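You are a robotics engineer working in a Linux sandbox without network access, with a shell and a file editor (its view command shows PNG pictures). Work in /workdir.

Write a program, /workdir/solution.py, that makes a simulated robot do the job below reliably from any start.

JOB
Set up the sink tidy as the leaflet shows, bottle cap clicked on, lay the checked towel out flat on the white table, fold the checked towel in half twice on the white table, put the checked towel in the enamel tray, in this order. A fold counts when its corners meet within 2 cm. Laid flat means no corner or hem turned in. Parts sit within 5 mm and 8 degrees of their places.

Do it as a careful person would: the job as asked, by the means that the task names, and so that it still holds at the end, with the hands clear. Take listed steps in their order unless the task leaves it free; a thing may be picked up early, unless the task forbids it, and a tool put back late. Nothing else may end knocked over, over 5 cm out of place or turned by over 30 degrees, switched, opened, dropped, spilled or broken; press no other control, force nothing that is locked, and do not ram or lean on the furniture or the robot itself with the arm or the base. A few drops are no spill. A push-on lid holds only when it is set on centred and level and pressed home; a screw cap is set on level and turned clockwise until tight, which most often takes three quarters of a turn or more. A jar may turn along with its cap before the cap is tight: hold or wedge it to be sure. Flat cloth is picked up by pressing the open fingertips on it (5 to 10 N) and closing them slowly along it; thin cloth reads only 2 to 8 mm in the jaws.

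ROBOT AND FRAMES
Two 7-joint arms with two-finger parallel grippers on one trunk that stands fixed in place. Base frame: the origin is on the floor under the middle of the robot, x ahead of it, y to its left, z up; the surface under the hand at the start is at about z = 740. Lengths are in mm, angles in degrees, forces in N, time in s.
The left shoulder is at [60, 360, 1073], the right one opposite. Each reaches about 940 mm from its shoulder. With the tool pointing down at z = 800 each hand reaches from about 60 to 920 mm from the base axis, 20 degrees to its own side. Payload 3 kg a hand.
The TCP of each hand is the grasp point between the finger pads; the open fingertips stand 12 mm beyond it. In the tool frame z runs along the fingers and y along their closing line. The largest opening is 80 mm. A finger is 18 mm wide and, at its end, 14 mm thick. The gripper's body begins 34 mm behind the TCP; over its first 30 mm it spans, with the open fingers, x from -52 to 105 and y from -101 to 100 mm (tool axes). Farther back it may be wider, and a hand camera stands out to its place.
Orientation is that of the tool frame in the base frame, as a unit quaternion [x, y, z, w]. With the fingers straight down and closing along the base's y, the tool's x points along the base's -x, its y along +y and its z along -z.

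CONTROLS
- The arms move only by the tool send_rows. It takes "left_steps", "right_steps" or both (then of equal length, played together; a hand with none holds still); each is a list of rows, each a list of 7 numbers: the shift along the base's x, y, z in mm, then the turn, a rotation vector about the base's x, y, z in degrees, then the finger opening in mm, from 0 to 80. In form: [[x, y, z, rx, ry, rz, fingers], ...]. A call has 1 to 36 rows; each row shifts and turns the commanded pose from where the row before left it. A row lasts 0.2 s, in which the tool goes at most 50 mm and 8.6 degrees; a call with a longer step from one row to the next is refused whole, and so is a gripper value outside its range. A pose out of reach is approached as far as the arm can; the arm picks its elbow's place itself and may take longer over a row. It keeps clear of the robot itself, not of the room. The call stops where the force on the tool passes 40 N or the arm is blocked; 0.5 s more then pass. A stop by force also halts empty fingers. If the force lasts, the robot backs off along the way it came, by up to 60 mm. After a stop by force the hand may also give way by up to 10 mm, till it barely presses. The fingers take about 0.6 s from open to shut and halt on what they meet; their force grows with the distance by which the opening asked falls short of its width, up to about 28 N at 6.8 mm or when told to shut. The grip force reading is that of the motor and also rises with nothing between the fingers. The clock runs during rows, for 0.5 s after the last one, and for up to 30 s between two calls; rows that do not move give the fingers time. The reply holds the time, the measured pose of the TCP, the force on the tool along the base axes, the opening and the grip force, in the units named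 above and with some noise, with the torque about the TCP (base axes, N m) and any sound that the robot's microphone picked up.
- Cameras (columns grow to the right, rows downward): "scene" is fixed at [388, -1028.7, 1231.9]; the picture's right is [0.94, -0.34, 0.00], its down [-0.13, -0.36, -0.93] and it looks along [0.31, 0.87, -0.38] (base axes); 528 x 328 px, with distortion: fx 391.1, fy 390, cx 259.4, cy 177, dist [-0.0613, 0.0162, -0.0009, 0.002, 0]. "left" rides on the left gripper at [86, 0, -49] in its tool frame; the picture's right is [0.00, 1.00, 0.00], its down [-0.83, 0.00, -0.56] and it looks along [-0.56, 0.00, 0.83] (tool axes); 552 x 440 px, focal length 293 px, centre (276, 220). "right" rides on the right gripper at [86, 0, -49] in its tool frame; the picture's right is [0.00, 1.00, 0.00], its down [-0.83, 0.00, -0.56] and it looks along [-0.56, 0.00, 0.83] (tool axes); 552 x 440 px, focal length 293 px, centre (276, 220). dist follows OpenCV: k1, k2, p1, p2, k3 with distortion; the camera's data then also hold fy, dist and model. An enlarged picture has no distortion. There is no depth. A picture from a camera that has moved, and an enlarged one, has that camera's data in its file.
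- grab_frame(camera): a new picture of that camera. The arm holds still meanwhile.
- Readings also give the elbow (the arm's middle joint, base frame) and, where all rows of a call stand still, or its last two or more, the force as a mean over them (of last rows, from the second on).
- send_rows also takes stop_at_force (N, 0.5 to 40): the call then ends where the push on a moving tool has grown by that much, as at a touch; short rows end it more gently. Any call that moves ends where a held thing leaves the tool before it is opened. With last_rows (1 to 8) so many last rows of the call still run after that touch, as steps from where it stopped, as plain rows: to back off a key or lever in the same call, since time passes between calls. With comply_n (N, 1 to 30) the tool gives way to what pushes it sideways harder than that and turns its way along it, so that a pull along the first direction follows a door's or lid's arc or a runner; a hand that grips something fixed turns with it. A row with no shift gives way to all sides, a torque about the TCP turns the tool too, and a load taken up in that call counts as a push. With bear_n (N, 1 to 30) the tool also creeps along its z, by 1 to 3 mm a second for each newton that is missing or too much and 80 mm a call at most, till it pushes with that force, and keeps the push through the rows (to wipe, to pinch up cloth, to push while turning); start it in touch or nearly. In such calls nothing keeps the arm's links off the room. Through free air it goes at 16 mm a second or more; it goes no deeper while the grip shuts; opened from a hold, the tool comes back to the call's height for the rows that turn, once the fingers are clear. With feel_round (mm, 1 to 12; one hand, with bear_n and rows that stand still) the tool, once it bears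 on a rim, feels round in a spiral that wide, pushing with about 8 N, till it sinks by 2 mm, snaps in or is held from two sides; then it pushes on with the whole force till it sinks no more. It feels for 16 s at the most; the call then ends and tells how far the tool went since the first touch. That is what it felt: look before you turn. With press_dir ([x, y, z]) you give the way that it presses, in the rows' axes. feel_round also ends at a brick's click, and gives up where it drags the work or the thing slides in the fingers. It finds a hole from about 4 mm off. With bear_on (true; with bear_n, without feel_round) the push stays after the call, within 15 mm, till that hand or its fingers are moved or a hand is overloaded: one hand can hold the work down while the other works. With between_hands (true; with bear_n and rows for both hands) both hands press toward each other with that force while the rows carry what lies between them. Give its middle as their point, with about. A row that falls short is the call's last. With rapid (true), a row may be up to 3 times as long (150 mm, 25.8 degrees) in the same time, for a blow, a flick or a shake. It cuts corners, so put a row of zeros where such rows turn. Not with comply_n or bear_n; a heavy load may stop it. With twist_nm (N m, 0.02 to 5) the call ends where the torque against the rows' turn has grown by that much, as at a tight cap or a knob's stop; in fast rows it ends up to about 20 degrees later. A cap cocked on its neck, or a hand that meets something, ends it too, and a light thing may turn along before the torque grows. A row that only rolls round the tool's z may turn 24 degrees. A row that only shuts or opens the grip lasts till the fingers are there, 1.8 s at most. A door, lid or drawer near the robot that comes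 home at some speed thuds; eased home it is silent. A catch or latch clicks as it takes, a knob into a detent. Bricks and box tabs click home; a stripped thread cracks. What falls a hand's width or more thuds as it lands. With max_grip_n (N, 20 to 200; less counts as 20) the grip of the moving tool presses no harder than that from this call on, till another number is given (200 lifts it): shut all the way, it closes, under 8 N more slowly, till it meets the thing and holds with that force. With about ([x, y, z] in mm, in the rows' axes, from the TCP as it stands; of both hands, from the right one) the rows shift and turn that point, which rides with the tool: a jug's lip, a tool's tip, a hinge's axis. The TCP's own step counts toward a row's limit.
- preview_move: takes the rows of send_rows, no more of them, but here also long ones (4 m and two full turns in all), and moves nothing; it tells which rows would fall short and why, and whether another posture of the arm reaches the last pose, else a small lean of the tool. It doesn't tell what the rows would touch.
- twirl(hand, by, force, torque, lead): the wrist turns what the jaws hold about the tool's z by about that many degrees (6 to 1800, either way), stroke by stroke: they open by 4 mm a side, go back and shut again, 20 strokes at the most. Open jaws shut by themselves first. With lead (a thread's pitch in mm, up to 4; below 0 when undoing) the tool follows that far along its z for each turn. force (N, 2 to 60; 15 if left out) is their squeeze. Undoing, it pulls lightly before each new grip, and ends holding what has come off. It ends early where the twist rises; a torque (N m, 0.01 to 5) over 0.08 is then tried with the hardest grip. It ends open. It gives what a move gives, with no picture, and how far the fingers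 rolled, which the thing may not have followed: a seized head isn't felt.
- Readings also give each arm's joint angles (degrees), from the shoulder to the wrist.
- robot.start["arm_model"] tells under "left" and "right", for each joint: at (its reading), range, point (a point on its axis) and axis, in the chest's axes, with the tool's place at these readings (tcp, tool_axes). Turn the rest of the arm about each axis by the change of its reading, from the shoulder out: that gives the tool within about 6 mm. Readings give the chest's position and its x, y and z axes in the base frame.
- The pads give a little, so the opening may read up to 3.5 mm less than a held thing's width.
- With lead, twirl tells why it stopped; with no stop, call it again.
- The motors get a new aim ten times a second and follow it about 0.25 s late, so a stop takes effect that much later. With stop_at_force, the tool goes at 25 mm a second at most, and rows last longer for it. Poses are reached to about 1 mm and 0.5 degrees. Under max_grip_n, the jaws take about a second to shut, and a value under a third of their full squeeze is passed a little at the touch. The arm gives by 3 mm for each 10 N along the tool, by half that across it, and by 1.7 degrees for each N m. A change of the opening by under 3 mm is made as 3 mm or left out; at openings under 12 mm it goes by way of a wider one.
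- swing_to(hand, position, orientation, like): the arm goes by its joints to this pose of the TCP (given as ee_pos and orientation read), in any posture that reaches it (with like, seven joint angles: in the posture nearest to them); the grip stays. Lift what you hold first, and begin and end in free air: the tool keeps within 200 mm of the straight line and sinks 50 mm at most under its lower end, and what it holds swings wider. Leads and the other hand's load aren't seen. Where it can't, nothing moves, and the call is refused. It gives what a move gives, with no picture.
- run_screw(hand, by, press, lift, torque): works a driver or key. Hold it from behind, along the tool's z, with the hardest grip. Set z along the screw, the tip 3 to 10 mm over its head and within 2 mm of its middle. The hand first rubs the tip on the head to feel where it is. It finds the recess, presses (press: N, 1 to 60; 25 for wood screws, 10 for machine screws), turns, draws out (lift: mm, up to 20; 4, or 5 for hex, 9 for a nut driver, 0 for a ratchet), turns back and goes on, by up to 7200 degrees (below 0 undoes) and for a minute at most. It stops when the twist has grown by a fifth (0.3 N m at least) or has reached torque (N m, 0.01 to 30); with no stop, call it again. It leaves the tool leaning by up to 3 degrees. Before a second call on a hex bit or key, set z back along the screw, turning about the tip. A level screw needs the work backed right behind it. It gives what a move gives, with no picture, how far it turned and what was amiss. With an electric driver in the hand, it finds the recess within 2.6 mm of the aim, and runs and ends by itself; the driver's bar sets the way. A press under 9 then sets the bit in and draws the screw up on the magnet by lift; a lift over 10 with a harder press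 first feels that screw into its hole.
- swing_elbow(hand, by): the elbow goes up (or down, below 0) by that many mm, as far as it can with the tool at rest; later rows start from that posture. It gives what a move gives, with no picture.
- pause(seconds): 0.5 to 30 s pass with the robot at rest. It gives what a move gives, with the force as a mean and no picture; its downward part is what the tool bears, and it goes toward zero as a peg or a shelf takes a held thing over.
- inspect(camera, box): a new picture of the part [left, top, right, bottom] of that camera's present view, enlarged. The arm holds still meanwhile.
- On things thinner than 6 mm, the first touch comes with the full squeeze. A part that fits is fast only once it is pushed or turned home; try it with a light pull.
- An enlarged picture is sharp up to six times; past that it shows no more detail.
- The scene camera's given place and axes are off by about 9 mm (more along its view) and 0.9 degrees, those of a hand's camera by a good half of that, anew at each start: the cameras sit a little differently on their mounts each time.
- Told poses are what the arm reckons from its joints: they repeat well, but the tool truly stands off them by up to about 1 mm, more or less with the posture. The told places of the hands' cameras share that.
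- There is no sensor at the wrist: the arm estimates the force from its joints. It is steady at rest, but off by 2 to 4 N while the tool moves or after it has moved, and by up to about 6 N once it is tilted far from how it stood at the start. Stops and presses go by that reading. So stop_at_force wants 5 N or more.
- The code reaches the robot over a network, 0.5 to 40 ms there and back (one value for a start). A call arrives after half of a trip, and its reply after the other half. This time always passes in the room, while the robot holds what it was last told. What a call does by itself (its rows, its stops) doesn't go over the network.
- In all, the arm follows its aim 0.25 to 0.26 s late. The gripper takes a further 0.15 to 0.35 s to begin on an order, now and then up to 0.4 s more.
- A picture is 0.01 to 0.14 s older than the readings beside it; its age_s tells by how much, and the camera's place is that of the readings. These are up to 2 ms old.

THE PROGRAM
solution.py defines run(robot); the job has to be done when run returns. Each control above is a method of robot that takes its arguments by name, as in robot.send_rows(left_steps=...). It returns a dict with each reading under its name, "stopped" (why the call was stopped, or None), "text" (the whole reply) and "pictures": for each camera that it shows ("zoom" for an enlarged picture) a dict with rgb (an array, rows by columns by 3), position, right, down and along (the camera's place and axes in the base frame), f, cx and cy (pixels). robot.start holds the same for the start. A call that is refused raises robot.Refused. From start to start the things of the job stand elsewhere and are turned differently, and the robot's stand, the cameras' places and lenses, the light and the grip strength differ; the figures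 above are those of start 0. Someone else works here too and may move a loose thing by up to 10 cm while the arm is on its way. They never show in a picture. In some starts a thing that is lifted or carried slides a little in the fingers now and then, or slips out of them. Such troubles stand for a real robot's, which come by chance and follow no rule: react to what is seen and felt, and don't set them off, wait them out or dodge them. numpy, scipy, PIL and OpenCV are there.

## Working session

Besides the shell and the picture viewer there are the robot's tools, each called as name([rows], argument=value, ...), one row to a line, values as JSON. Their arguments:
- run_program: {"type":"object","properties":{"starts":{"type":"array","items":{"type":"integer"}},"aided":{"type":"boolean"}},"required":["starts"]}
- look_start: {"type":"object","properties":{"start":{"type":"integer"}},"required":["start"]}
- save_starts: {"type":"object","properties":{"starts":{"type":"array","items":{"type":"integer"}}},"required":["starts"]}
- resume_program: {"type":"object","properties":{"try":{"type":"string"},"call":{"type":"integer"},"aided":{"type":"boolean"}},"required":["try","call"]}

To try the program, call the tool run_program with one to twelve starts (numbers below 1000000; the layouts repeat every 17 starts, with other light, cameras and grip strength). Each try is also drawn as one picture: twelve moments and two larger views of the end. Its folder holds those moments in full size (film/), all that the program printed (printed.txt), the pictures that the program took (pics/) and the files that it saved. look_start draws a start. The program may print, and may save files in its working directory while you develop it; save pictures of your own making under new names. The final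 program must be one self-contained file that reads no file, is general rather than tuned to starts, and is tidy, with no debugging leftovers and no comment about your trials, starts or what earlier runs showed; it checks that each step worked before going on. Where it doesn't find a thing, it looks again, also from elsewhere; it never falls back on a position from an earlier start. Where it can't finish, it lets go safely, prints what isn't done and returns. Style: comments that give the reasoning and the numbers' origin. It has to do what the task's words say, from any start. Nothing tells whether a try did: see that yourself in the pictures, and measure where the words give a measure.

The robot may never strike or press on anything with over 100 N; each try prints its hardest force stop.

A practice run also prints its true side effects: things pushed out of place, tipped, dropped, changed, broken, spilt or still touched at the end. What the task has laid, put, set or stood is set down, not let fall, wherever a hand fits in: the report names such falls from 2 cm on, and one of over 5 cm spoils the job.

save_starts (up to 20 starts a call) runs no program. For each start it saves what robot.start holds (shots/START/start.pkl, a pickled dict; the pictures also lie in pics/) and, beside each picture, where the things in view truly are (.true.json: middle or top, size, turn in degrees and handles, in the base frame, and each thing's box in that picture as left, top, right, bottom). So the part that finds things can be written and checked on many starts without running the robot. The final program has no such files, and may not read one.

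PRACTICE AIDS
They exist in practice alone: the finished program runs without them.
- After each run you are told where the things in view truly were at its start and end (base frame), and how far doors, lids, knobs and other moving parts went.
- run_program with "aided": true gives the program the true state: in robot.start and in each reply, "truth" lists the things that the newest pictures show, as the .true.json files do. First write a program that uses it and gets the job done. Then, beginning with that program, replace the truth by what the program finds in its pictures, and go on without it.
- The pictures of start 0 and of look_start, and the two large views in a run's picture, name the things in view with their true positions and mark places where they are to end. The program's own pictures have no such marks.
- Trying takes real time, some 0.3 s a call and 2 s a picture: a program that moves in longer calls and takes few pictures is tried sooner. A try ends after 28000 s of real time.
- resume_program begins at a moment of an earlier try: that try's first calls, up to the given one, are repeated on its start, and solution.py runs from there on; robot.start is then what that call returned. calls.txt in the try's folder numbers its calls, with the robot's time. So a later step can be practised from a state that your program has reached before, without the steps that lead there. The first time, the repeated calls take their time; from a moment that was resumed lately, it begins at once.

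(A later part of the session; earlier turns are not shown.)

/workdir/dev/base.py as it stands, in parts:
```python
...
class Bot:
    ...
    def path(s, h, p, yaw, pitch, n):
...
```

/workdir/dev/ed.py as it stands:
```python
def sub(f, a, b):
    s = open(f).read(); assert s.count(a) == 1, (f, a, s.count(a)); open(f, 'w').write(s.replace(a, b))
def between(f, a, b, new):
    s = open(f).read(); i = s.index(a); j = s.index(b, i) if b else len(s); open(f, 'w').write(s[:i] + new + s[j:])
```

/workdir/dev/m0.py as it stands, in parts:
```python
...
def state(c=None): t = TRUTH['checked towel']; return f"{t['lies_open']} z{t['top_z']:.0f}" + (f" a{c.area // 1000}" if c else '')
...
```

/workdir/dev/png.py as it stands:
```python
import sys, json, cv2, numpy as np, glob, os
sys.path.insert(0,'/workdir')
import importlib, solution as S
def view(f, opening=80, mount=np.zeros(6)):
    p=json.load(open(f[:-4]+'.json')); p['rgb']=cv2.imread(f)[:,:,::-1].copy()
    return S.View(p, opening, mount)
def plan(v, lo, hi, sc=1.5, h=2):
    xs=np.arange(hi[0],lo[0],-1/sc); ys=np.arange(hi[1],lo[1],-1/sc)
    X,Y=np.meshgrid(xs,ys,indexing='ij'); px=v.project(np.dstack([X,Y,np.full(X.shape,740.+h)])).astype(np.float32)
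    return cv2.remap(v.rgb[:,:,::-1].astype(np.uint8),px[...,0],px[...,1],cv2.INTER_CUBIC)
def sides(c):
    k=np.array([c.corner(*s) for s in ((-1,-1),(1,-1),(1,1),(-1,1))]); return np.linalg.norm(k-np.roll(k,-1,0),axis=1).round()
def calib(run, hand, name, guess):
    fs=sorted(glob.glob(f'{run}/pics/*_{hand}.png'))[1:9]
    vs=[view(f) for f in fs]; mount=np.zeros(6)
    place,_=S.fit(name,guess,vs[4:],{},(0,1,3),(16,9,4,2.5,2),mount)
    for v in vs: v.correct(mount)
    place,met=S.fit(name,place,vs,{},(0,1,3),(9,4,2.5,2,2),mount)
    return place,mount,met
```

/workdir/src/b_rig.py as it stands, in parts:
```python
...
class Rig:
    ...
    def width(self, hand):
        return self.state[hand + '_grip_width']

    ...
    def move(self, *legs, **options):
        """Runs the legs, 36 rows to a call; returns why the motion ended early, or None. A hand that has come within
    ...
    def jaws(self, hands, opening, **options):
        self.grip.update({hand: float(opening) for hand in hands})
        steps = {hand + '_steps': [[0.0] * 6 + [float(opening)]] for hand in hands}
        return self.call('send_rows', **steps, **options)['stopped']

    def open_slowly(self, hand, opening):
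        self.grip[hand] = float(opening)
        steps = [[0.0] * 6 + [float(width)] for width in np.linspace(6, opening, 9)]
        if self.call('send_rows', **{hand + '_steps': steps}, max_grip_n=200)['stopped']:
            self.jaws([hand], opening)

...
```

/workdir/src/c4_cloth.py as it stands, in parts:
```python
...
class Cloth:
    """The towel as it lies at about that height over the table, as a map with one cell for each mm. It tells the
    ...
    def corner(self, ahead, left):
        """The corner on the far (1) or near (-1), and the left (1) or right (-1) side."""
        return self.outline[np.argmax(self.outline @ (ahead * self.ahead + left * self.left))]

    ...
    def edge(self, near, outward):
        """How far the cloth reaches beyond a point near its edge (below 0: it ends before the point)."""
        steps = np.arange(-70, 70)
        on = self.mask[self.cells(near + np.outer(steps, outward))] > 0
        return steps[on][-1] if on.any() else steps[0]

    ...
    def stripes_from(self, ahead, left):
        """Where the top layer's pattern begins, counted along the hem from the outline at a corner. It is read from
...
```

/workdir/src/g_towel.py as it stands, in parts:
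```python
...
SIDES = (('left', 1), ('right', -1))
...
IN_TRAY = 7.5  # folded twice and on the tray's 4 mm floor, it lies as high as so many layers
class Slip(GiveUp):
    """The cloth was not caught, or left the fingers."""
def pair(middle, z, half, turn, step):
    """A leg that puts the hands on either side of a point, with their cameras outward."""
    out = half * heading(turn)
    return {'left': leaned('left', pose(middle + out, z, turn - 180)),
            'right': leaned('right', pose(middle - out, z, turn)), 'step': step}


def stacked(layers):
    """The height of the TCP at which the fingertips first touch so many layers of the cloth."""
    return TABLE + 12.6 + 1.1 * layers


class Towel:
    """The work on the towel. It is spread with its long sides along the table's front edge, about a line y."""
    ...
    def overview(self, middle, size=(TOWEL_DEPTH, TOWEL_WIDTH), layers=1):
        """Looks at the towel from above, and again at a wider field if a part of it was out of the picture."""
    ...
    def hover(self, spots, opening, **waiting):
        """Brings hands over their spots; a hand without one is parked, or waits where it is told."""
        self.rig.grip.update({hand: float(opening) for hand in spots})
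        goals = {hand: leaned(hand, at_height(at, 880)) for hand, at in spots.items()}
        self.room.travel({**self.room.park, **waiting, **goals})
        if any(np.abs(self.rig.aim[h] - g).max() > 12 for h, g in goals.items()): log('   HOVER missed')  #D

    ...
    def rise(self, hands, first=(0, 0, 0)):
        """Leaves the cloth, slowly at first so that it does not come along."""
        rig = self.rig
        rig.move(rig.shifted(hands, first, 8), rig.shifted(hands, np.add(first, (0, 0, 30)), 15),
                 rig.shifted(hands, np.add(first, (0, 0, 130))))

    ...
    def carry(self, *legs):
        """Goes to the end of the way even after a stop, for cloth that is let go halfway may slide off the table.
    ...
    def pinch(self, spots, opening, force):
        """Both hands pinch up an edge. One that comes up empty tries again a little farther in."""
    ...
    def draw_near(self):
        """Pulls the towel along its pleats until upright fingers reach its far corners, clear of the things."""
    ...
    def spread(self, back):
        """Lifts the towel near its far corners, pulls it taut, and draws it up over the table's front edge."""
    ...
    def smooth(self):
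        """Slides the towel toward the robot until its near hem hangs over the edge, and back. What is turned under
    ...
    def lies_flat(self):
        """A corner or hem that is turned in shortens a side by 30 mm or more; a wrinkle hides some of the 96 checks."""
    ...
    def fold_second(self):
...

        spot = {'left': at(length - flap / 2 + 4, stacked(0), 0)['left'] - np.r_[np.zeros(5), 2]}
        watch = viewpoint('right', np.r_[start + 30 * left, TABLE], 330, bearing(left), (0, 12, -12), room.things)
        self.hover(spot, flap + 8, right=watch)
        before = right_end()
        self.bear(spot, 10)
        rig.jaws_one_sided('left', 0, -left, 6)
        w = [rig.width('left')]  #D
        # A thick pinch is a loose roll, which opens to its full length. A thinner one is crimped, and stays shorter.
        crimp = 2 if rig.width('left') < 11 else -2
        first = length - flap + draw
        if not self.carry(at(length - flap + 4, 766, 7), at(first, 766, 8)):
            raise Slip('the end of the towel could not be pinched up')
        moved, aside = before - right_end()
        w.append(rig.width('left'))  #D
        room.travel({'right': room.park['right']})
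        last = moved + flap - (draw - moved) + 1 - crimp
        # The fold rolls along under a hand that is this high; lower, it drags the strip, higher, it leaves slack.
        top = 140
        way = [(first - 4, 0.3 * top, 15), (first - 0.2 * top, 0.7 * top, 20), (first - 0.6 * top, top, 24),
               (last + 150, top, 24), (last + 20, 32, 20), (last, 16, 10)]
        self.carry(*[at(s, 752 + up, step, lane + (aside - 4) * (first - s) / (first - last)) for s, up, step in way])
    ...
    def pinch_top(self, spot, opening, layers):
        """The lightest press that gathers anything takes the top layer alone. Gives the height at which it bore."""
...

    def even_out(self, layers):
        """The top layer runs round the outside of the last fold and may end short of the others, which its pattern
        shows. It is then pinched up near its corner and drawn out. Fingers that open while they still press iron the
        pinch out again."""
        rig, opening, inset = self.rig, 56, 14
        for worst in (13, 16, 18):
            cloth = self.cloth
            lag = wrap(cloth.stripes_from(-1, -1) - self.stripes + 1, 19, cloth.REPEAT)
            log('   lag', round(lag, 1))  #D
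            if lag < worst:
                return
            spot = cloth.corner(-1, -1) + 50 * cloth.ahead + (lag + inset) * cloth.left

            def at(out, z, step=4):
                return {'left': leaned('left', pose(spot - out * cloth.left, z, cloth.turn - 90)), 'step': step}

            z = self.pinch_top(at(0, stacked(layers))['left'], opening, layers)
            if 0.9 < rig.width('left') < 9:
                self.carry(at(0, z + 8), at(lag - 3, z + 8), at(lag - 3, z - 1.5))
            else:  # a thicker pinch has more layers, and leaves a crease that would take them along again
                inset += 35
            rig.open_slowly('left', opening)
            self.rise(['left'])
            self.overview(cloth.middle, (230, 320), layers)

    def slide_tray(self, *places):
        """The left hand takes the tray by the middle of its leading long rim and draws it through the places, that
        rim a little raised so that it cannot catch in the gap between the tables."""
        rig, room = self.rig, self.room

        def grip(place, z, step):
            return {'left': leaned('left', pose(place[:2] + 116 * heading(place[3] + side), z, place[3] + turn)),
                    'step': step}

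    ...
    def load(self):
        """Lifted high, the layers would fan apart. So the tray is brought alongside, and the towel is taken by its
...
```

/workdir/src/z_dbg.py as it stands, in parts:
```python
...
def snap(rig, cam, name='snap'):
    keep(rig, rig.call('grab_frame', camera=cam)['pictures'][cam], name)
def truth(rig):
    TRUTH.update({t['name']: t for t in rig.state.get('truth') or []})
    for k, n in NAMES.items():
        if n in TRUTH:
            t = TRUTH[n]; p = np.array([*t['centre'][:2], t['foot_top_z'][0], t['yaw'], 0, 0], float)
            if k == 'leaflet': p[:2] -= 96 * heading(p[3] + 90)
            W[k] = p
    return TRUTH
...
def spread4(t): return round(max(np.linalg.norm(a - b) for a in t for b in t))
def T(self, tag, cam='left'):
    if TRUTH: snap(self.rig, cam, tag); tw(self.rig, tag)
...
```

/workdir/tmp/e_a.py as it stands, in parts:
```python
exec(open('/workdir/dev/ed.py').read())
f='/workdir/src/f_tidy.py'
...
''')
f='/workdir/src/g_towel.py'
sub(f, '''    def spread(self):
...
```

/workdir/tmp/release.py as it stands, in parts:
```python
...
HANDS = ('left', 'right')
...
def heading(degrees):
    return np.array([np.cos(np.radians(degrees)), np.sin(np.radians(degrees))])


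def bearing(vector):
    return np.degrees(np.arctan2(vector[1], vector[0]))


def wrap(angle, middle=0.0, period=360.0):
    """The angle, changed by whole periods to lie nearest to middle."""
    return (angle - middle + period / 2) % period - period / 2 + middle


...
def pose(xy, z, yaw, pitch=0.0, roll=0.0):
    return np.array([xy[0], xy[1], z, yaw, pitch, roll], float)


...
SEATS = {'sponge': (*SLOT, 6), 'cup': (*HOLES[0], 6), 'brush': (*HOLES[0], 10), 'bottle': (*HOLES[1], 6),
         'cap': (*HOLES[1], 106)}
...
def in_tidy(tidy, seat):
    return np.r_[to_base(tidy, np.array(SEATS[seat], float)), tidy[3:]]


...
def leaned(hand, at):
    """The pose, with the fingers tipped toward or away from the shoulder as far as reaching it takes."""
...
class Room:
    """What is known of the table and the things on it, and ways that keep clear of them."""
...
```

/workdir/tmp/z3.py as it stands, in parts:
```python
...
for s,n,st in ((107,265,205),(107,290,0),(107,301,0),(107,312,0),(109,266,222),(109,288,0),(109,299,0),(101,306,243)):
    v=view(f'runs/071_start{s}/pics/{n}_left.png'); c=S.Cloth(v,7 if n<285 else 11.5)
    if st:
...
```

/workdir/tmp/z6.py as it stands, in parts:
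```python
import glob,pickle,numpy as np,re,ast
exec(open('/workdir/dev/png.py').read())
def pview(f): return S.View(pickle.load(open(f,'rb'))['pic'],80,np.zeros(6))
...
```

View /workdir/tmp/a.png

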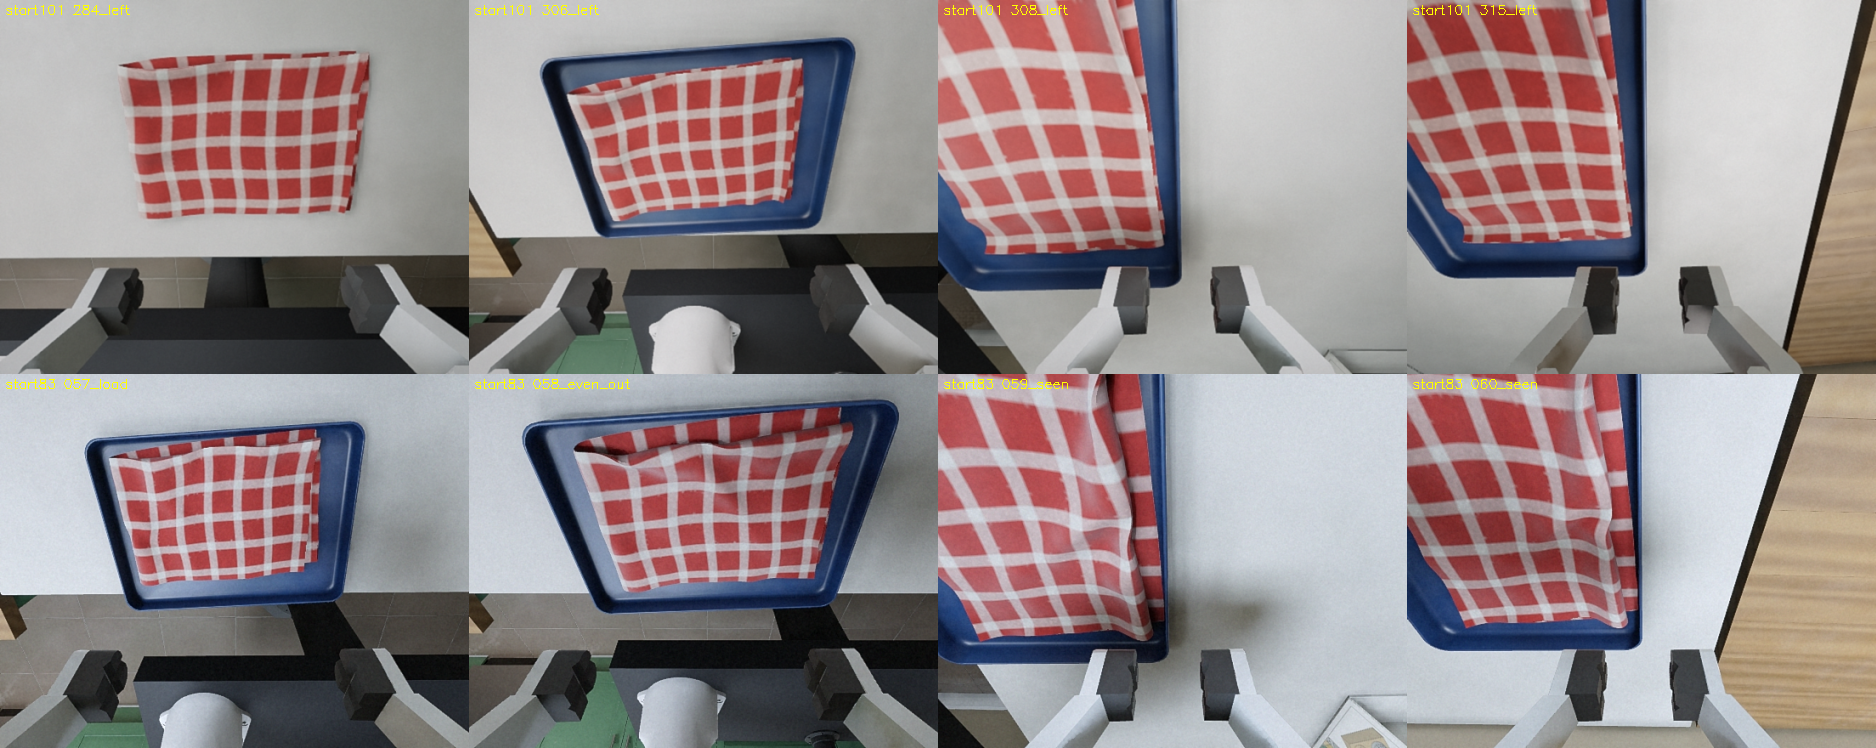

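```bash
cd /workdir; cat dev/ld.py dev/info055.py dev/pin.py dev/mk.sh; for s in 101 107 108 109; do python3 - <<EOF
import glob,os
g=[l.split()[0]+'@'+l.split()[1] for l in open('runs/071_start$s/calls.txt') if 'grab_frame' in l]
p=[os.path.basename(f)[:-4] for f in sorted(glob.glob('runs/071_start$s/pics/*.png'))][3:]
print($s,len(g),len(p),list(zip(p,g))[-26:] if $s==108 else list(zip(p,g))[-13:])
EOF
done; ls runs/070_start99/*.pkl | tail -24 | xargs -n1 basename | tr '\n' ' '; grep grab runs/070_start99/calls.txt | tail -26 | tr '\n' ';'
```

```text
# resume harness for loading
def resumed(robot):
    room = Room(robot); rig = room.rig; t = rig.state['time_s']
    s, stage = min(((s, k) for s in INFO for k in range(4)), key=lambda p: abs(INFO[p[0]]['joints'][p[1]] - t))
    info = INFO[s]; TRUTH.update(info['truth']); truth(rig)
    room.things = {k: v.copy() for k, v in W.items()}; room.front = TRUTH['white table']['top'][0] - 365
    room.mount = {h: np.array(info[h]) for h in HANDS}
    return room, Towel(room), s, stage
def corners(): return np.array(TRUTH['checked towel']['own_corners'])
def cross_load(self, inset, opening, force):
    rig = self.rig; start, ahead, left = self.packet; tray = self.room.things['tray']
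    length = 250 + self.cloth.edge(start + 250 * left, left)
    at = lambda xy, z, step: {'left': leaned('left', pose(xy, z, bearing(left) - 180)), 'step': step}
    hold = self.cloth.spot_along(start + length * left, left, opening, inset)
    spot = {'left': at(hold, stacked(0), 0)['left']}
    self.hover(spot, opening); self.bear(spot, force, 4)
    rig.jaws(['left'], 0, max_grip_n=20); w = [rig.width('left')]; T(self, 'shut')
    rig.move(at(hold + 5 * left, 790, 10), max_grip_n=200); w.append(rig.width('left')); T(self, 'lifted')
    end = tray[:2] + (length / 2 - inset + 12) * left
    self.carry(at(hold + 25 * left, 806, 10), at(end - 60 * left, 806, 16), at(end, 776, 10)); w.append(rig.width('left'))
    rig.jaws(['left'], 30)
    self.rise(['left'], (*(12 * left), 4))
    self.overview(tray[:2], (270, 360), 5)
    return w
def run(robot):
    room, towel, s, stage = resumed(robot); rig = room.rig
    T(towel, 'before'); 
    c = corners(); b = c - c[1]
    towel.overview(c[1, :2] + [88, 128], (230, 320), 4); c = corners(); b = c - c[1]; cl = towel.cloth
    towel.packet = (cl.corner(-1, -1) + 84 * cl.ahead, cl.ahead, cl.left)
    w = cross_load(towel, *V)
    c = corners(); a = c - c[1]
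    print(s, V, w, 'before', spread4(b), 'after', spread4(a), 'shift', (a - b)[[0, 2, 3]].astype(int).tolist())
V = (7, 40, 9)
def line_load(self, inner, opening, force, roll, lane=0, layers=2):
    rig = self.rig; start, ahead, left = self.packet; tray = self.room.things['tray']
    start = start + lane * ahead
    length = 250 + self.cloth.edge(start + 250 * left, left)
    at = lambda xy, z, step: {'left': leaned('left', pose(xy, z, bearing(ahead))), 'step': step}
    hold = start + (length - inner) * left
    spot = {'left': at(hold + opening / 2 * left, stacked(0), 0)['left'] - np.r_[np.zeros(5), roll]}
    self.hover(spot, opening); self.bear(spot, force, layers)
    rig.jaws_one_sided('left', 0, -left, 6); w = [rig.width('left')]; T(self, 'shut')
    rig.move(at(hold + 5 * left, 790, 10)); w.append(rig.width('left')); T(self, 'lifted')
    end = tray[:2] + lane * ahead + (length / 2 - inner + 10) * left
    self.carry(at(hold + 25 * left, 806, 10))
    self.carry(at(end - 60 * left, 806, 16), at(end, 776, 10)); w.append(rig.width('left'))
    rig.jaws(['left'], 30)
    self.rise(['left'], (*(12 * left), 4))
    self.overview(tray[:2], (270, 360), 5)
    return w
cross_load = line_load
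INFO = {66: {'left': [-3.1, 2.4, 1.1, 0.3, -0.3, -0.3], 'right': [-4.0, 2.3, 3.1, -0.1, -0.6, -0.1], 'truth': {'sink tidy': {'centre': [461.0, -420.0, 756.0], 'foot_top_z': [740.0, 772.0], 'yaw': -55.0, 'tilt': 0}, 'dish sponge': {'centre': [490.0, -400.0, 775.0], 'foot_top_z': [746.0, 804.0], 'yaw': -56.0, 'tilt': 0}, 'brush cup': {'centre': [425.0, -398.0, 779.0], 'foot_top_z': [746.0, 812.0], 'yaw': -73.0, 'tilt': 0}, 'pot brush': {'centre': [426.0, -395.0, 800.0], 'foot_top_z': [750.0, 851.0], 'yaw': 60.0, 'tilt': 0}, 'soap bottle': {'centre': [469.0, -461.0, 803.0], 'foot_top_z': [746.0, 860.0], 'yaw': -57.0, 'tilt': 0}, 'bottle cap': {'centre': [469.0, -461.0, 860.0], 'foot_top_z': [847.0, 874.0], 'yaw': 50.0, 'tilt': 0}, 'white table': {'yaw': 90.0, 'top': [725.0, 70.0, 740.0]}, 'towel tray': {'yaw': 1.0, 'top': [487.0, 305.0, 744.0]}, 'enamel tray': {'centre': [487.0, 305.0, 754.0], 'foot_top_z': [740.0, 768.0], 'yaw': 1.0, 'tilt': 0}, 'sink tidy leaflet': {'centre': [963.0, -159.0, 873.0], 'foot_top_z': [740.0, 1005.0], 'yaw': -86.0, 'tilt': 0}}, 'joints': [347.7, 385.4, 465.4, 483.7]}, 67: {'left': [1.2, -4.3, 4.7, -0.1, 0.4, -0.2], 'right': [0.1, -2.5, -13.2, -0.2, -0.3, 0.3], 'truth': {'sink tidy': {'centre': [671.0, -328.0, 756.0], 'foot_top_z': [740.0, 772.0], 'yaw': -47.0, 'tilt': 0}, 'dish sponge': {'centre': [697.0, -302.0, 775.0], 'foot_top_z': [746.0, 804.0], 'yaw': -46.0, 'tilt': 0}, 'brush cup': {'centre': [632.0, -310.0, 779.0], 'foot_top_z': [746.0, 812.0], 'yaw': -58.0, 'tilt': 0}, 'pot brush': {'centre': [633.0, -311.0, 800.0], 'foot_top_z': [750.0, 851.0], 'yaw': 53.0, 'tilt': 0}, 'soap bottle': {'centre': [686.0, -367.0, 803.0], 'foot_top_z': [746.0, 860.0], 'yaw': -46.0, 'tilt': 0}, 'bottle cap': {'centre': [686.0, -367.0, 860.0], 'foot_top_z':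 [847.0, 874.0], 'yaw': 148.0, 'tilt': 0}, 'white table': {'yaw': 90.0, 'top': [675.0, 70.0, 740.0]}, 'towel tray': {'yaw': -179.0, 'top': [464.0, 340.0, 744.0]}, 'enamel tray': {'centre': [464.0, 340.0, 754.0], 'foot_top_z': [740.0, 768.0], 'yaw': -179.0, 'tilt': 0}, 'sink tidy leaflet': {'centre': [910.0, -220.0, 873.0], 'foot_top_z': [740.0, 1005.0], 'yaw': -90.0, 'tilt': 0}}, 'joints': [418.3, 454.0, 521.4, 537.5]}, 68: {'left': [-4.9, 0.3, -2.8, 0.1, -0.2, -0.0], 'right': [1.3, -3.8, -11.3, -0.0, 0.3, -0.4], 'truth': {'sink tidy': {'centre': [501.0, -283.0, 756.0], 'foot_top_z': [740.0, 772.0], 'yaw': 154.0, 'tilt': 0}, 'dish sponge': {'centre': [486.0, -315.0, 775.0], 'foot_top_z': [746.0, 804.0], 'yaw': 154.0, 'tilt': 0}, 'brush cup': {'centre': [543.0, -286.0, 779.0], 'foot_top_z': [746.0, 812.0], 'yaw': -129.0, 'tilt': 0}, 'pot brush': {'centre': [541.0, -286.0, 800.0], 'foot_top_z': [750.0, 851.0], 'yaw': 122.0, 'tilt': 0}, 'soap bottle': {'centre': [473.0, -253.0, 803.0], 'foot_top_z': [746.0, 860.0], 'yaw': 156.0, 'tilt': 0}, 'bottle cap': {'centre': [473.0, -253.0, 860.0], 'foot_top_z': [847.0, 874.0], 'yaw': 126.0, 'tilt': 0}, 'white table': {'yaw': 90.0, 'top': [675.0, 70.0, 740.0]}, 'towel tray': {'yaw': 0.0, 'top': [468.0, 459.0, 744.0]}, 'enamel tray': {'centre': [468.0, 459.0, 754.0], 'foot_top_z': [740.0, 768.0], 'yaw': 0.0, 'tilt': 0}, 'sink tidy leaflet': {'centre': [865.0, -259.0, 873.0], 'foot_top_z': [740.0, 1005.0], 'yaw': -86.0, 'tilt': 0}}, 'joints': [425.4, 461.2, 540.1, 556.3]}, 69: {'left': [-3.4, -1.8, 6.6, -0.0, -0.0, -0.2], 'right': [-2.7, -1.2, 5.1, -0.0, 0.3, 0.2], 'truth': {'sink tidy': {'centre': [646.0, -353.0, 756.0], 'foot_top_z': [740.0, 772.0], 'yaw': 104.0, 'tilt': 0}, 'dish sponge': {'centre': [611.0, -362.0, 775.0], 'foot_top_z':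 [746.0, 804.0], 'yaw': 104.0, 'tilt': 0}, 'brush cup': {'centre': [671.0, -387.0, 779.0], 'foot_top_z': [746.0, 812.0], 'yaw': 120.0, 'tilt': 0}, 'pot brush': {'centre': [669.0, -386.0, 800.0], 'foot_top_z': [750.0, 851.0], 'yaw': -107.0, 'tilt': 0}, 'soap bottle': {'centre': [653.0, -312.0, 803.0], 'foot_top_z': [746.0, 860.0], 'yaw': 107.0, 'tilt': 0}, 'bottle cap': {'centre': [653.0, -312.0, 860.0], 'foot_top_z': [847.0, 874.0], 'yaw': 115.0, 'tilt': 0}, 'white table': {'yaw': 90.0, 'top': [775.0, 70.0, 740.0]}, 'towel tray': {'yaw': 1.0, 'top': [536.0, 312.0, 744.0]}, 'enamel tray': {'centre': [536.0, 312.0, 754.0], 'foot_top_z': [740.0, 768.0], 'yaw': 1.0, 'tilt': 0}, 'sink tidy leaflet': {'centre': [997.0, -199.0, 873.0], 'foot_top_z': [740.0, 1005.0], 'yaw': -86.0, 'tilt': 0}}, 'joints': [484.8, 522.9, 592.8, 611.3]}, 70: {'left': [-1.8, 1.9, -9.2, -0.4, -0.1, -0.1], 'right': [-0.0, 4.7, -2.3, 0.5, -0.5, -0.3], 'truth': {'sink tidy': {'centre': [609.0, -203.0, 756.0], 'foot_top_z': [740.0, 772.0], 'yaw': 89.0, 'tilt': 0}, 'dish sponge': {'centre': [573.0, -204.0, 775.0], 'foot_top_z': [746.0, 804.0], 'yaw': 89.0, 'tilt': 0}, 'brush cup': {'centre': [625.0, -242.0, 779.0], 'foot_top_z': [746.0, 812.0], 'yaw': -115.0, 'tilt': 0}, 'pot brush': {'centre': [625.0, -243.0, 800.0], 'foot_top_z': [750.0, 851.0], 'yaw': 12.0, 'tilt': 0}, 'soap bottle': {'centre': [626.0, -164.0, 803.0], 'foot_top_z': [746.0, 860.0], 'yaw': 91.0, 'tilt': 0}, 'bottle cap': {'centre': [626.0, -164.0, 860.0], 'foot_top_z': [847.0, 874.0], 'yaw': 0.0, 'tilt': 0}, 'white table': {'yaw': 90.0, 'top': [775.0, 70.0, 740.0]}, 'towel tray': {'yaw': -1.0, 'top': [540.0, 498.0, 744.0]}, 'sink tidy leaflet': {'centre': [956.0, -187.0, 873.0], 'foot_top_z': [740.0, 1005.0], 'yaw': -90.0, 'tilt': 0}, 'enamel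 tray': {'centre': [540.0, 498.0, 754.0], 'foot_top_z': [740.0, 768.0], 'yaw': -1.0, 'tilt': 0}}, 'joints': [500.1, 537.8, 606.1, 623.6]}, 71: {'left': [5.8, 0.7, 1.3, -0.7, -0.4, -0.0], 'right': [-1.9, -1.0, 0.5, -0.5, -0.3, 0.3], 'truth': {'sink tidy': {'centre': [547.0, -189.0, 756.0], 'foot_top_z': [740.0, 772.0], 'yaw': -180.0, 'tilt': 0}, 'dish sponge': {'centre': [547.0, -226.0, 775.0], 'foot_top_z': [746.0, 804.0], 'yaw': -179.0, 'tilt': 0}, 'brush cup': {'centre': [586.0, -174.0, 779.0], 'foot_top_z': [746.0, 812.0], 'yaw': 153.0, 'tilt': 0}, 'pot brush': {'centre': [585.0, -173.0, 800.0], 'foot_top_z': [750.0, 851.0], 'yaw': -175.0, 'tilt': 0}, 'soap bottle': {'centre': [509.0, -174.0, 803.0], 'foot_top_z': [746.0, 860.0], 'yaw': 178.0, 'tilt': 0}, 'bottle cap': {'centre': [509.0, -174.0, 860.0], 'foot_top_z': [847.0, 874.0], 'yaw': -14.0, 'tilt': 0}, 'white table': {'yaw': 90.0, 'top': [775.0, 20.0, 740.0]}, 'towel tray': {'yaw': -179.0, 'top': [537.0, 489.0, 744.0]}, 'enamel tray': {'centre': [537.0, 489.0, 754.0], 'foot_top_z': [740.0, 768.0], 'yaw': -179.0, 'tilt': 0}, 'sink tidy leaflet': {'centre': [1004.0, -308.0, 873.0], 'foot_top_z': [740.0, 1005.0], 'yaw': -93.0, 'tilt': 0}}, 'joints': [359.4, 396.5, 464.4, 481.1]}, 72: {'left': [1.3, -0.9, -4.2, 0.2, 0.3, 0.2], 'right': [-1.3, -7.9, -5.8, -0.7, 0.4, -0.0], 'truth': {'sink tidy': {'centre': [568.0, -382.0, 756.0], 'foot_top_z': [740.0, 772.0], 'yaw': -88.0, 'tilt': 0}, 'dish sponge': {'centre': [605.0, -380.0, 775.0], 'foot_top_z': [746.0, 804.0], 'yaw': -88.0, 'tilt': 0}, 'brush cup': {'centre': [551.0, -344.0, 779.0], 'foot_top_z': [746.0, 812.0], 'yaw': 50.0, 'tilt': 0}, 'pot brush': {'centre': [552.0, -344.0, 800.0], 'foot_top_z': [750.0, 851.0], 'yaw': 132.0, 'tilt': 0}, 'soap bottle': {'centre':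 [554.0, -422.0, 803.0], 'foot_top_z': [746.0, 860.0], 'yaw': -88.0, 'tilt': 0}, 'bottle cap': {'centre': [554.0, -422.0, 860.0], 'foot_top_z': [847.0, 874.0], 'yaw': 26.0, 'tilt': 0}, 'white table': {'yaw': 90.0, 'top': [775.0, 20.0, 740.0]}, 'towel tray': {'yaw': -180.0, 'top': [534.0, 302.0, 744.0]}, 'enamel tray': {'centre': [534.0, 302.0, 754.0], 'foot_top_z': [740.0, 768.0], 'yaw': -180.0, 'tilt': 0}, 'sink tidy leaflet': {'centre': [1013.0, -206.0, 873.0], 'foot_top_z': [740.0, 1005.0], 'yaw': -95.0, 'tilt': 0}}, 'joints': [330.1, 367.5, 435.3, 452.8]}, 73: {'left': [4.1, -0.3, -3.6, -0.3, -0.0, -0.2], 'right': [-2.0, -1.6, 6.9, 0.2, -0.1, -0.0], 'truth': {'sink tidy': {'centre': [578.0, -408.0, 756.0], 'foot_top_z': [740.0, 772.0], 'yaw': -125.0, 'tilt': 0}, 'dish sponge': {'centre': [608.0, -429.0, 775.0], 'foot_top_z': [746.0, 804.0], 'yaw': -125.0, 'tilt': 0}, 'brush cup': {'centre': [587.0, -366.0, 779.0], 'foot_top_z': [746.0, 812.0], 'yaw': 155.0, 'tilt': 0}, 'pot brush': {'centre': [588.0, -366.0, 800.0], 'foot_top_z': [750.0, 851.0], 'yaw': -54.0, 'tilt': 0}, 'soap bottle': {'centre': [542.0, -431.0, 803.0], 'foot_top_z': [746.0, 860.0], 'yaw': -125.0, 'tilt': 0}, 'bottle cap': {'centre': [542.0, -431.0, 860.0], 'foot_top_z': [847.0, 874.0], 'yaw': 87.0, 'tilt': 0}, 'white table': {'yaw': 90.0, 'top': [675.0, 70.0, 740.0]}, 'towel tray': {'yaw': -179.0, 'top': [467.0, 298.0, 744.0]}, 'enamel tray': {'centre': [467.0, 298.0, 754.0], 'foot_top_z': [740.0, 768.0], 'yaw': -179.0, 'tilt': 0}, 'sink tidy leaflet': {'centre': [869.0, -265.0, 873.0], 'foot_top_z': [740.0, 1005.0], 'yaw': -87.0, 'tilt': 0}, 'dishwasher sump leaflet': {'centre': [864.0, -190.0, 528.0], 'foot_top_z': [395.0, 660.0], 'yaw': -90.0, 'tilt': 0}}, 'joints': [328.9, 367.3, 444.2, 463.0]},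 74: {'left': [2.6, -6.2, 2.3, 0.5, 0.1, 0.2], 'right': [6.7, 2.2, 2.3, 0.6, -0.1, -0.2], 'truth': {'sink tidy': {'centre': [513.0, -354.0, 756.0], 'foot_top_z': [740.0, 772.0], 'yaw': 57.0, 'tilt': 0}, 'dish sponge': {'centre': [483.0, -333.0, 775.0], 'foot_top_z': [746.0, 804.0], 'yaw': 57.0, 'tilt': 0}, 'brush cup': {'centre': [505.0, -394.0, 779.0], 'foot_top_z': [746.0, 812.0], 'yaw': 93.0, 'tilt': 0}, 'pot brush': {'centre': [506.0, -396.0, 800.0], 'foot_top_z': [750.0, 851.0], 'yaw': -16.0, 'tilt': 0}, 'soap bottle': {'centre': [548.0, -331.0, 803.0], 'foot_top_z': [746.0, 860.0], 'yaw': 58.0, 'tilt': 0}, 'bottle cap': {'centre': [548.0, -331.0, 860.0], 'foot_top_z': [847.0, 874.0], 'yaw': -127.0, 'tilt': 0}, 'white table': {'yaw': 90.0, 'top': [625.0, 70.0, 740.0]}, 'towel tray': {'yaw': 0.0, 'top': [470.0, 328.0, 744.0]}, 'enamel tray': {'centre': [470.0, 328.0, 754.0], 'foot_top_z': [740.0, 768.0], 'yaw': 0.0, 'tilt': 0}, 'sink tidy leaflet': {'centre': [842.0, -181.0, 873.0], 'foot_top_z': [740.0, 1005.0], 'yaw': -84.0, 'tilt': 0}}, 'joints': [355.7, 399.3, 474.6, 492.7]}, 75: {'left': [4.1, -3.6, -10.1, 0.1, 0.0, -0.2], 'right': [2.6, -3.9, 1.7, -0.2, 0.0, -0.1], 'truth': {'sink tidy': {'centre': [502.0, -379.0, 756.0], 'foot_top_z': [740.0, 772.0], 'yaw': -31.0, 'tilt': 0}, 'dish sponge': {'centre': [521.0, -347.0, 775.0], 'foot_top_z': [746.0, 804.0], 'yaw': -31.0, 'tilt': 0}, 'brush cup': {'centre': [461.0, -372.0, 779.0], 'foot_top_z': [746.0, 812.0], 'yaw': -140.0, 'tilt': 0}, 'pot brush': {'centre': [460.0, -371.0, 800.0], 'foot_top_z': [750.0, 851.0], 'yaw': 149.0, 'tilt': 0}, 'soap bottle': {'centre': [527.0, -413.0, 803.0], 'foot_top_z': [746.0, 860.0], 'yaw': -33.0, 'tilt': 0}, 'bottle cap': {'centre': [527.0, -413.0, 860.0], 'foot_top_z': [847.0, 874.0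], 'yaw': 172.0, 'tilt': 0}, 'white table': {'yaw': 90.0, 'top': [725.0, 20.0, 740.0]}, 'towel tray': {'yaw': 0.0, 'top': [496.0, 319.0, 744.0]}, 'enamel tray': {'centre': [496.0, 319.0, 754.0], 'foot_top_z': [740.0, 768.0], 'yaw': 0.0, 'tilt': 0}, 'sink tidy leaflet': {'centre': [948.0, -327.0, 873.0], 'foot_top_z': [740.0, 1005.0], 'yaw': -97.0, 'tilt': 0}, 'dishwasher sump leaflet': {'centre': [914.0, -240.0, 528.0], 'foot_top_z': [395.0, 660.0], 'yaw': -90.0, 'tilt': 0}}, 'joints': [320.7, 359.5, 435.7, 452.6]}, 76: {'left': [2.1, -3.8, 2.2, -0.3, -0.1, 0.1], 'right': [3.0, 1.0, 2.4, -0.6, 0.1, -0.2], 'truth': {'sink tidy': {'centre': [618.0, -421.0, 756.0], 'foot_top_z': [740.0, 772.0], 'yaw': -65.0, 'tilt': 0}, 'dish sponge': {'centre': [650.0, -405.0, 775.0], 'foot_top_z': [746.0, 804.0], 'yaw': -65.0, 'tilt': 0}, 'brush cup': {'centre': [588.0, -392.0, 779.0], 'foot_top_z': [746.0, 812.0], 'yaw': -6.0, 'tilt': 0}, 'pot brush': {'centre': [587.0, -393.0, 800.0], 'foot_top_z': [750.0, 851.0], 'yaw': 121.0, 'tilt': 0}, 'soap bottle': {'centre': [621.0, -462.0, 803.0], 'foot_top_z': [746.0, 860.0], 'yaw': -65.0, 'tilt': 0}, 'bottle cap': {'centre': [621.0, -462.0, 860.0], 'foot_top_z': [847.0, 874.0], 'yaw': 166.0, 'tilt': 0}, 'white table': {'yaw': 90.0, 'top': [775.0, 20.0, 740.0]}, 'towel tray': {'yaw': 179.0, 'top': [535.0, 553.0, 744.0]}, 'enamel tray': {'centre': [535.0, 553.0, 754.0], 'foot_top_z': [740.0, 768.0], 'yaw': 179.0, 'tilt': 0}, 'sink tidy leaflet': {'centre': [950.0, -204.0, 873.0], 'foot_top_z': [740.0, 1005.0], 'yaw': -87.0, 'tilt': 0}}, 'joints': [349.3, 384.0, 455.8, 471.5]}}
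def R(tag, b):
    c = corners(); a = c - c[1]; print(tag, (a - b)[[0, 2, 3], 1].astype(int).tolist(), end='; ')
def try_load(self, trials):
    rig = self.rig; cl = self.cloth; ahead, left = cl.ahead, cl.left; tray = self.room.things['tray']
    c = corners(); b = c - c[1]
    near = cl.middle + TOWEL_WIDTH / 4 * left; fold = near + cl.edge(near, left) * left
    at = lambda xy, z, step: {'left': leaned('left', pose(xy, z, bearing(ahead))), 'step': step}
    pin = {'right': leaned('right', pose(cl.corner(-1, -1) + 45 * ahead + 35 * left, stacked(0), bearing(left)))}
    for k, (inner, force, roll) in enumerate(trials):
        hold = fold - inner * left; opening = inner + 15
        spot = {'left': at(hold + opening / 2 * left, stacked(0), 0)['left'] - np.r_[np.zeros(5), roll]}
        if not k:
            rig.grip.update(left=float(opening), right=50.0)
            self.room.travel({h: leaned(h, at_height(p, 880)) for h, p in {**spot, **pin}.items()})
            self.bear(pin, 9, 4)
        else:
            rig.shift(['left'], (0, 0, 25), 12); rig.jaws(['left'], opening)
        self.bear(spot, force, 2); z = rig.aim['left'][2]
        rig.jaws_one_sided('left', 0, -left, 6); w = [rig.width('left')]
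        self.carry(at(hold - 3 * left, 785, 10)); w.append(rig.width('left')); T(self, f'lifted{inner}'); print((inner, force, roll), w, end=' '); R('', b)
        if k < len(trials) - 1:
            rig.move(at(hold, stacked(4), 10)); rig.jaws_one_sided('left', opening, -left, 10); T(self, 'opened'); R('open', b)
    self.rise(['right']); T(self, 'free'); R('free', b)
    end = tray[:2] + (TOWEL_WIDTH / 4 - inner + 10) * left
    self.carry(at(hold + 25 * left, 806, 10), at(end - 60 * left, 806, 16), at(end, 776, 10)); w.append(rig.width('left'))
    rig.jaws(['left'], 40)
    self.rise(['left'], (*(12 * left), 4))
    self.overview(tray[:2], (270, 360), IN_TRAY); R('end', b)
    print(w, spread4(corners()))
def run(robot):
    room, towel, s, stage = resumed(robot); rig = room.rig
    T(towel, 'before'); c = corners()
    towel.overview(c[1, :2] + [88, 128], (230, 320), 4)
    try_load(towel, [(26, 9, 2), (21, 9, 2), (31, 9, 2), (26, 9, 4), (21, 9, 4), (26, 9, 2)])
#!/bin/bash
cd /workdir; F=""; for a in "$@"; do F="$F dev/$a.py"; done; cat src/[a-y]*.py src/z_dbg.py $F > solution.py; python3 -m py_compile solution.py; date
101 66 66 [('230_left', '196@368.8'), ('234_left', '199@371.9'), ('243_left', '207@398.2'), ('257_left', '220@434.8'), ('259_right', '222@441.3'), ('265_right', '227@455.6'), ('284_left', '244@508.2'), ('286_left', '246@514.8'), ('294_left', '253@524.6'), ('306_left', '264@558.2'), ('308_left', '266@562.7'), ('315_left', '273@571.7'), ('319_left', '276@579.9')]
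107 63 63 [('265_left', '228@449.2'), ('268_left', '230@455.9'), ('275_left', '237@466.1'), ('290_left', '251@498.7'), ('301_left', '261@528.6'), ('312_left', '271@558.1'), ('315_left', '273@562.3'), ('317_left', '275@566.9'), ('319_left', '277@571.5'), ('322_left', '280@578.5'), ('324_left', '282@585.0'), ('332_left', '289@594.7'), ('335_left', '292@603.2')]
108 69 69 [('172_left', '145@230.7'), ('174_left', '147@238.3'), ('183_left', '154@256.2'), ('213_left', '181@310.1'), ('222_left', '189@331.2'), ('243_left', '208@375.3'), ('251_left', '215@398.0'), ('253_left', '217@400.1'), ('262_left', '225@426.0'), ('264_left', '227@428.0'), ('274_left', '236@451.0'), ('283_left', '244@476.4'), ('309_left', '268@530.6'), ('317_left', '275@552.7'), ('319_left', '277@554.7'), ('328_left', '285@580.6'), ('330_left', '287@582.6'), ('338_left', '295@602.4'), ('347_left', '303@627.7'), ('365_left', '320@670.4'), ('385_left', '339@713.5'), ('393_left', '346@735.5'), ('402_left', '354@761.1'), ('409_left', '361@782.8'), ('418_left', '369@808.2'), ('437_left', '387@851.9')]
109 58 58 [('211_left', '178@304.1'), ('222_left', '188@331.9'), ('237_left', '201@367.1'), ('239_right', '203@373.9'), ('246_right', '209@384.9'), ('266_left', '227@438.4'), ('268_left', '229@442.2'), ('276_left', '236@451.8'), ('288_left', '247@486.1'), ('299_left', '257@510.8'), ('301_left', '259@515.2'), ('308_left', '266@524.1'), ('312_left', '269@528.2')]
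097_smooth.pkl 098_spread.pkl 099_smooth.pkl 100_smooth.pkl 101_smooth.pkl 102_smooth.pkl 103_smooth.pkl 104_smooth.pkl 105_smooth.pkl 106_spread.pkl 107_smooth.pkl 108_smooth.pkl 109_smooth.pkl 110_smooth.pkl 111_smooth.pkl 112_smooth.pkl 113_spread.pkl 114_smooth.pkl 115_smooth.pkl 116_smooth.pkl 117_smooth.pkl 118_smooth.pkl 119_smooth.pkl 120_start_anew.pkl 355 804.6 s grab_frame;364 830.0 s grab_frame;366 831.9 s grab_frame;389 883.2 s grab_frame;396 903.3 s grab_frame;398 905.2 s grab_frame;406 929.9 s grab_frame;408 931.8 s grab_frame;417 953.5 s grab_frame;427 979.8 s grab_frame;429 981.7 s grab_frame;454 1031.0 s grab_frame;464 1054.0 s grab_frame;474 1080.6 s grab_frame;476 1082.5 s grab_frame;484 1103.0 s grab_frame;493 1128.4 s grab_frame;495 1130.3 s grab_frame;525 1191.4 s grab_frame;532 1210.9 s grab_frame;534 1212.9 s grab_frame;543 1238.2 s grab_frame;546 1241.3 s grab_frame;555 1263.0 s grab_frame;564 1288.1 s grab_frame;591 1338.8 s grab_frame;
```

```bash
cd /workdir && grep -h -A3 -E "^   top " runs/070_*/log.txt | grep -E "^   top" | tr '\n' ' '; cat > tmp/e_b.py <<'EOF'
exec(open('/workdir/dev/ed.py').read())
f='/workdir/src/g_towel.py'
sub(f, '''        # A thick pinch is a loose roll, which opens to its full length. A thinner one is crimped, and stays shorter.
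        crimp = 2 if rig.width('left') < 11 else -2
        first = length - flap + draw
        if not self.carry(at(length - flap + 4, 766, 7), at(first, 766, 8)):
            raise Slip('the end of the towel could not be pinched up')
''', '''        caught, first = rig.width('left'), length - flap + draw
        if not self.carry(at(length - flap + 4, 766, 7), at(first, 766, 8)):
            raise Slip('the end of the towel could not be pinched up')
        # A pinch that stays thick is a loose roll, which opens to its full length. A thin one is crimped and stays
        # shorter, and one that has collapsed in the jaws lies between the two.
        crimp = -11 if rig.width('left') > 11 else -2 if caught > 11 else 2
''')
between(f, "    def even_out(self, layers):", "    def slide_tray(self", '''    def top_miss(self):
        """How far the top layer's corner ends short of the others, which its pattern shows, and how far it stands out
        toward the robot. That makes the packet deeper than its 172 mm there, as the first fold rolls along."""
        cloth = self.cloth
        lanes = cloth.corner(-1, -1) + np.outer(np.arange(25, 65, 5), cloth.left)
        deeper = [cloth.edge(lane, -cloth.ahead) + cloth.edge(lane + 172 * cloth.ahead, cloth.ahead) for lane in lanes]
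        return wrap(cloth.stripes_from(-1, -1) - self.stripes + 1, 19, cloth.REPEAT), 0.6 * max(np.median(deeper), 0)

    def even_out(self, layers):
        """The top layer runs round the outside of the last fold, so it is the one that shifts. It is then pinched up
        near its corner and drawn into place. Fingers that open while they still press iron the pinch out again."""
        rig, opening, inset = self.rig, 56, 14
        for worst in (12, 15, 17):
            cloth = self.cloth
            lag, skew = self.top_miss()
            log('   lag', round(lag, 1), round(skew, 1))  #D
            if np.hypot(lag, skew) < worst:
                return
            spot = cloth.corner(-1, -1) + 50 * cloth.ahead + (lag + inset) * cloth.left
            goal = spot + skew * cloth.ahead - (lag - 3) * cloth.left
            at = lambda xy, z: {'left': leaned('left', pose(xy, z, cloth.turn - 90)), 'step': 4}
            z = self.pinch_top(at(spot, stacked(layers))['left'], opening, layers)
            if 0.9 < rig.width('left') < 9:
                self.carry(at(spot, z + 8), at(goal, z + 8), at(goal, z - 1.5))
            else:  # a thicker pinch has more layers, and leaves a crease that would take them along again
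                inset += 35
            rig.open_slowly('left', opening)
            self.rise(['left'])
            self.overview(cloth.middle, (230, 320), layers)

''')
EOF
python3 tmp/e_b.py
cat > tmp/z7.py <<'EOF'
exec(open('/workdir/dev/png.py').read())
I={}
for s,tidy,leaf,tray,front,flat,times in ((101,(672,-329,-47),(910,-220,-90),(510,395,-101),310,243,(524.6,558.2)),(107,(578,-408,-125),(869,-265,-87),(567,452,-97),310,217,(466.1,498.7)),(108,(514,-355,58),(842,-181,-84),(478,461,-69),260,418,(476.4,808.2,428.0)),(109,(502,-379,-31),(948,-327,-97),(568,336,-77),360,222,(367.1,451.8))):
    run=f'runs/071_start{s}'; P=lambda t: np.array([t[0],t[1],740.,t[2],0,0])
    _,mr,a=calib(run,'right','tidy',P(tidy)); _,ml,b=calib(run,'left','tray',P(tray))
    st=S.Cloth(view(f'{run}/pics/{flat}_left.png',80,ml),2.4).stripes_from(1,1)
    lf=P(leaf); lf[:2]-=96*S.heading(lf[3]+90)
    I[s]=dict(left=ml.round(2).tolist(),right=mr.round(2).tolist(),tidy=P(tidy).tolist(),leaflet=lf.round().tolist(),home=P(tray).tolist(),front=front,stripes=round(float(st),1),times=times)
    print(s,round(a,2),round(b,2),ml.round(1))
open('dev/info071.py','w').write('INFO = '+repr(I)+'''
def resumed(robot):
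    room = Room(robot); rig = room.rig; t = rig.state['time_s']
    s, stage = min(((s, k) for s in INFO for k in range(len(INFO[s]['times']))), key=lambda p: abs(INFO[p[0]]['times'][p[1]] - t))
    info = INFO[s]; truth(rig)
    room.things = {'tidy': np.array(info['tidy']), 'leaflet': np.array(info['leaflet']), 'tray': W['tray'].copy() if 'tray' in W else np.array(info['home'])}
    room.things.update({n: in_tidy(room.things['tidy'], n) for n in SEATS})
    room.front = info['front']; room.mount = {h: np.array(info[h]) for h in HANDS}
    towel = Towel(room); towel.stripes = info['stripes']; towel.tray_home = np.array(info['home'])
    return room, towel, s, stage
def corners(): return np.array(TRUTH['checked towel']['own_corners'])
''')
EOF
python3 tmp/z7.py
```

```text
   top 2.6    top 4.6    top 2.5    top 2.4    top 2.4    top 2.6    top 2.6    top 2.6    top 2.6 101 0.99 0.93 [-3.3  1.7 -1.6  0.6 -0.2  0.7]
107 0.98 0.95 [-2.4  0.8 -0.4 -0.2 -0.1  0.5]
108 0.98 0.93 [ 1.2  1.2  5.8 -0.1  0.4 -0. ]
109 0.99 0.86 [ 1.2 -4.8 -2.5 -0.3  0.3 -0.1]
```

```bash
cd /workdir && sed -i "s/(466.1, 498.7)/(449.2, 498.7)/; s/info = INFO\[s\]; truth(rig)/info = INFO[s]; truth(rig); rig.call('grab_frame', camera='scene'); truth(rig)/" dev/info071.py && cat > dev/t71.py <<'EOF'
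def free_corners(self):
    cloth, rig = self.cloth, self.rig
    ends = {hand: cloth.corner(1, side) - 75 * cloth.ahead - 70 * side * cloth.left for hand, side in SIDES}
    middle, turn = (ends['left'] + ends['right']) / 2, bearing(ends['left'] - ends['right'])
    half = np.linalg.norm(ends['left'] - middle)
    self.pinch({hand: pair(middle, stacked(0), half, turn, 0)[hand] for hand in HANDS}, 30, 7)
    self.carry(pair(middle, 900, half, turn, 15)); T(self, 'lifted'); snap(rig, 'scene', 'sc')
    self.carry(pair(middle, 850, half, turn, 15), pair(middle - 70 * cloth.ahead, 769, half - 65, turn, 12))
    rig.jaws(HANDS, 40, max_grip_n=20)
    self.rise(HANDS)
    self.overview(cloth.middle, cloth.size + 20)
def pat(self, layers, z):
    cloth, rig = self.cloth, self.rig
    corner = cloth.corner(-1, -1)
    at = lambda s, a, z, step: {'left': leaned('left', pose(corner + s * cloth.left + a * cloth.ahead, z, cloth.turn - 90)), 'step': step}
    self.hover({'left': at(70, 25, 0, 0)['left']}, 0)
    rig.move(at(70, 25, 800, 40), at(70, 25, z + 8, 12), at(70, 25, z, 4), at(5, 9, z, 8), at(5, 9, z + 30, 10))
    self.rise(['left']); self.overview(cloth.middle, (230, 320), layers)
def show(tag): c = corners(); print(tag, spread4(c), (c - c[1])[[0, 3, 2]].astype(int).tolist(), end='; ')
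def run(robot):
    room, towel, s, stage = resumed(robot); rig = room.rig
    c = corners()
    if s == 108:
        towel.overview(c[:, :2].mean(0))
        free_corners(towel); print('freed', sides(corners()), end='; ')
        towel.draw_near(); towel.spread(26); towel.smooth(); print(towel.lies_flat(), sides(corners()))
    elif s == 107:
        towel.overview(c[1, :2] + [88, 128], (230, 320), 4); show('before')
        towel.load(); show('load'); towel.even_out(IN_TRAY); show('even')
    elif s == 101:
        towel.overview(W['tray'][:2], (270, 360), IN_TRAY); show('before'); print(towel.top_miss())
        for z in (766, 762, 759): pat(towel, IN_TRAY, z); show(f'pat{z}')
EOF
dev/mk.sh info071 t71
```

```text
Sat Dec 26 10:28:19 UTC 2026
```

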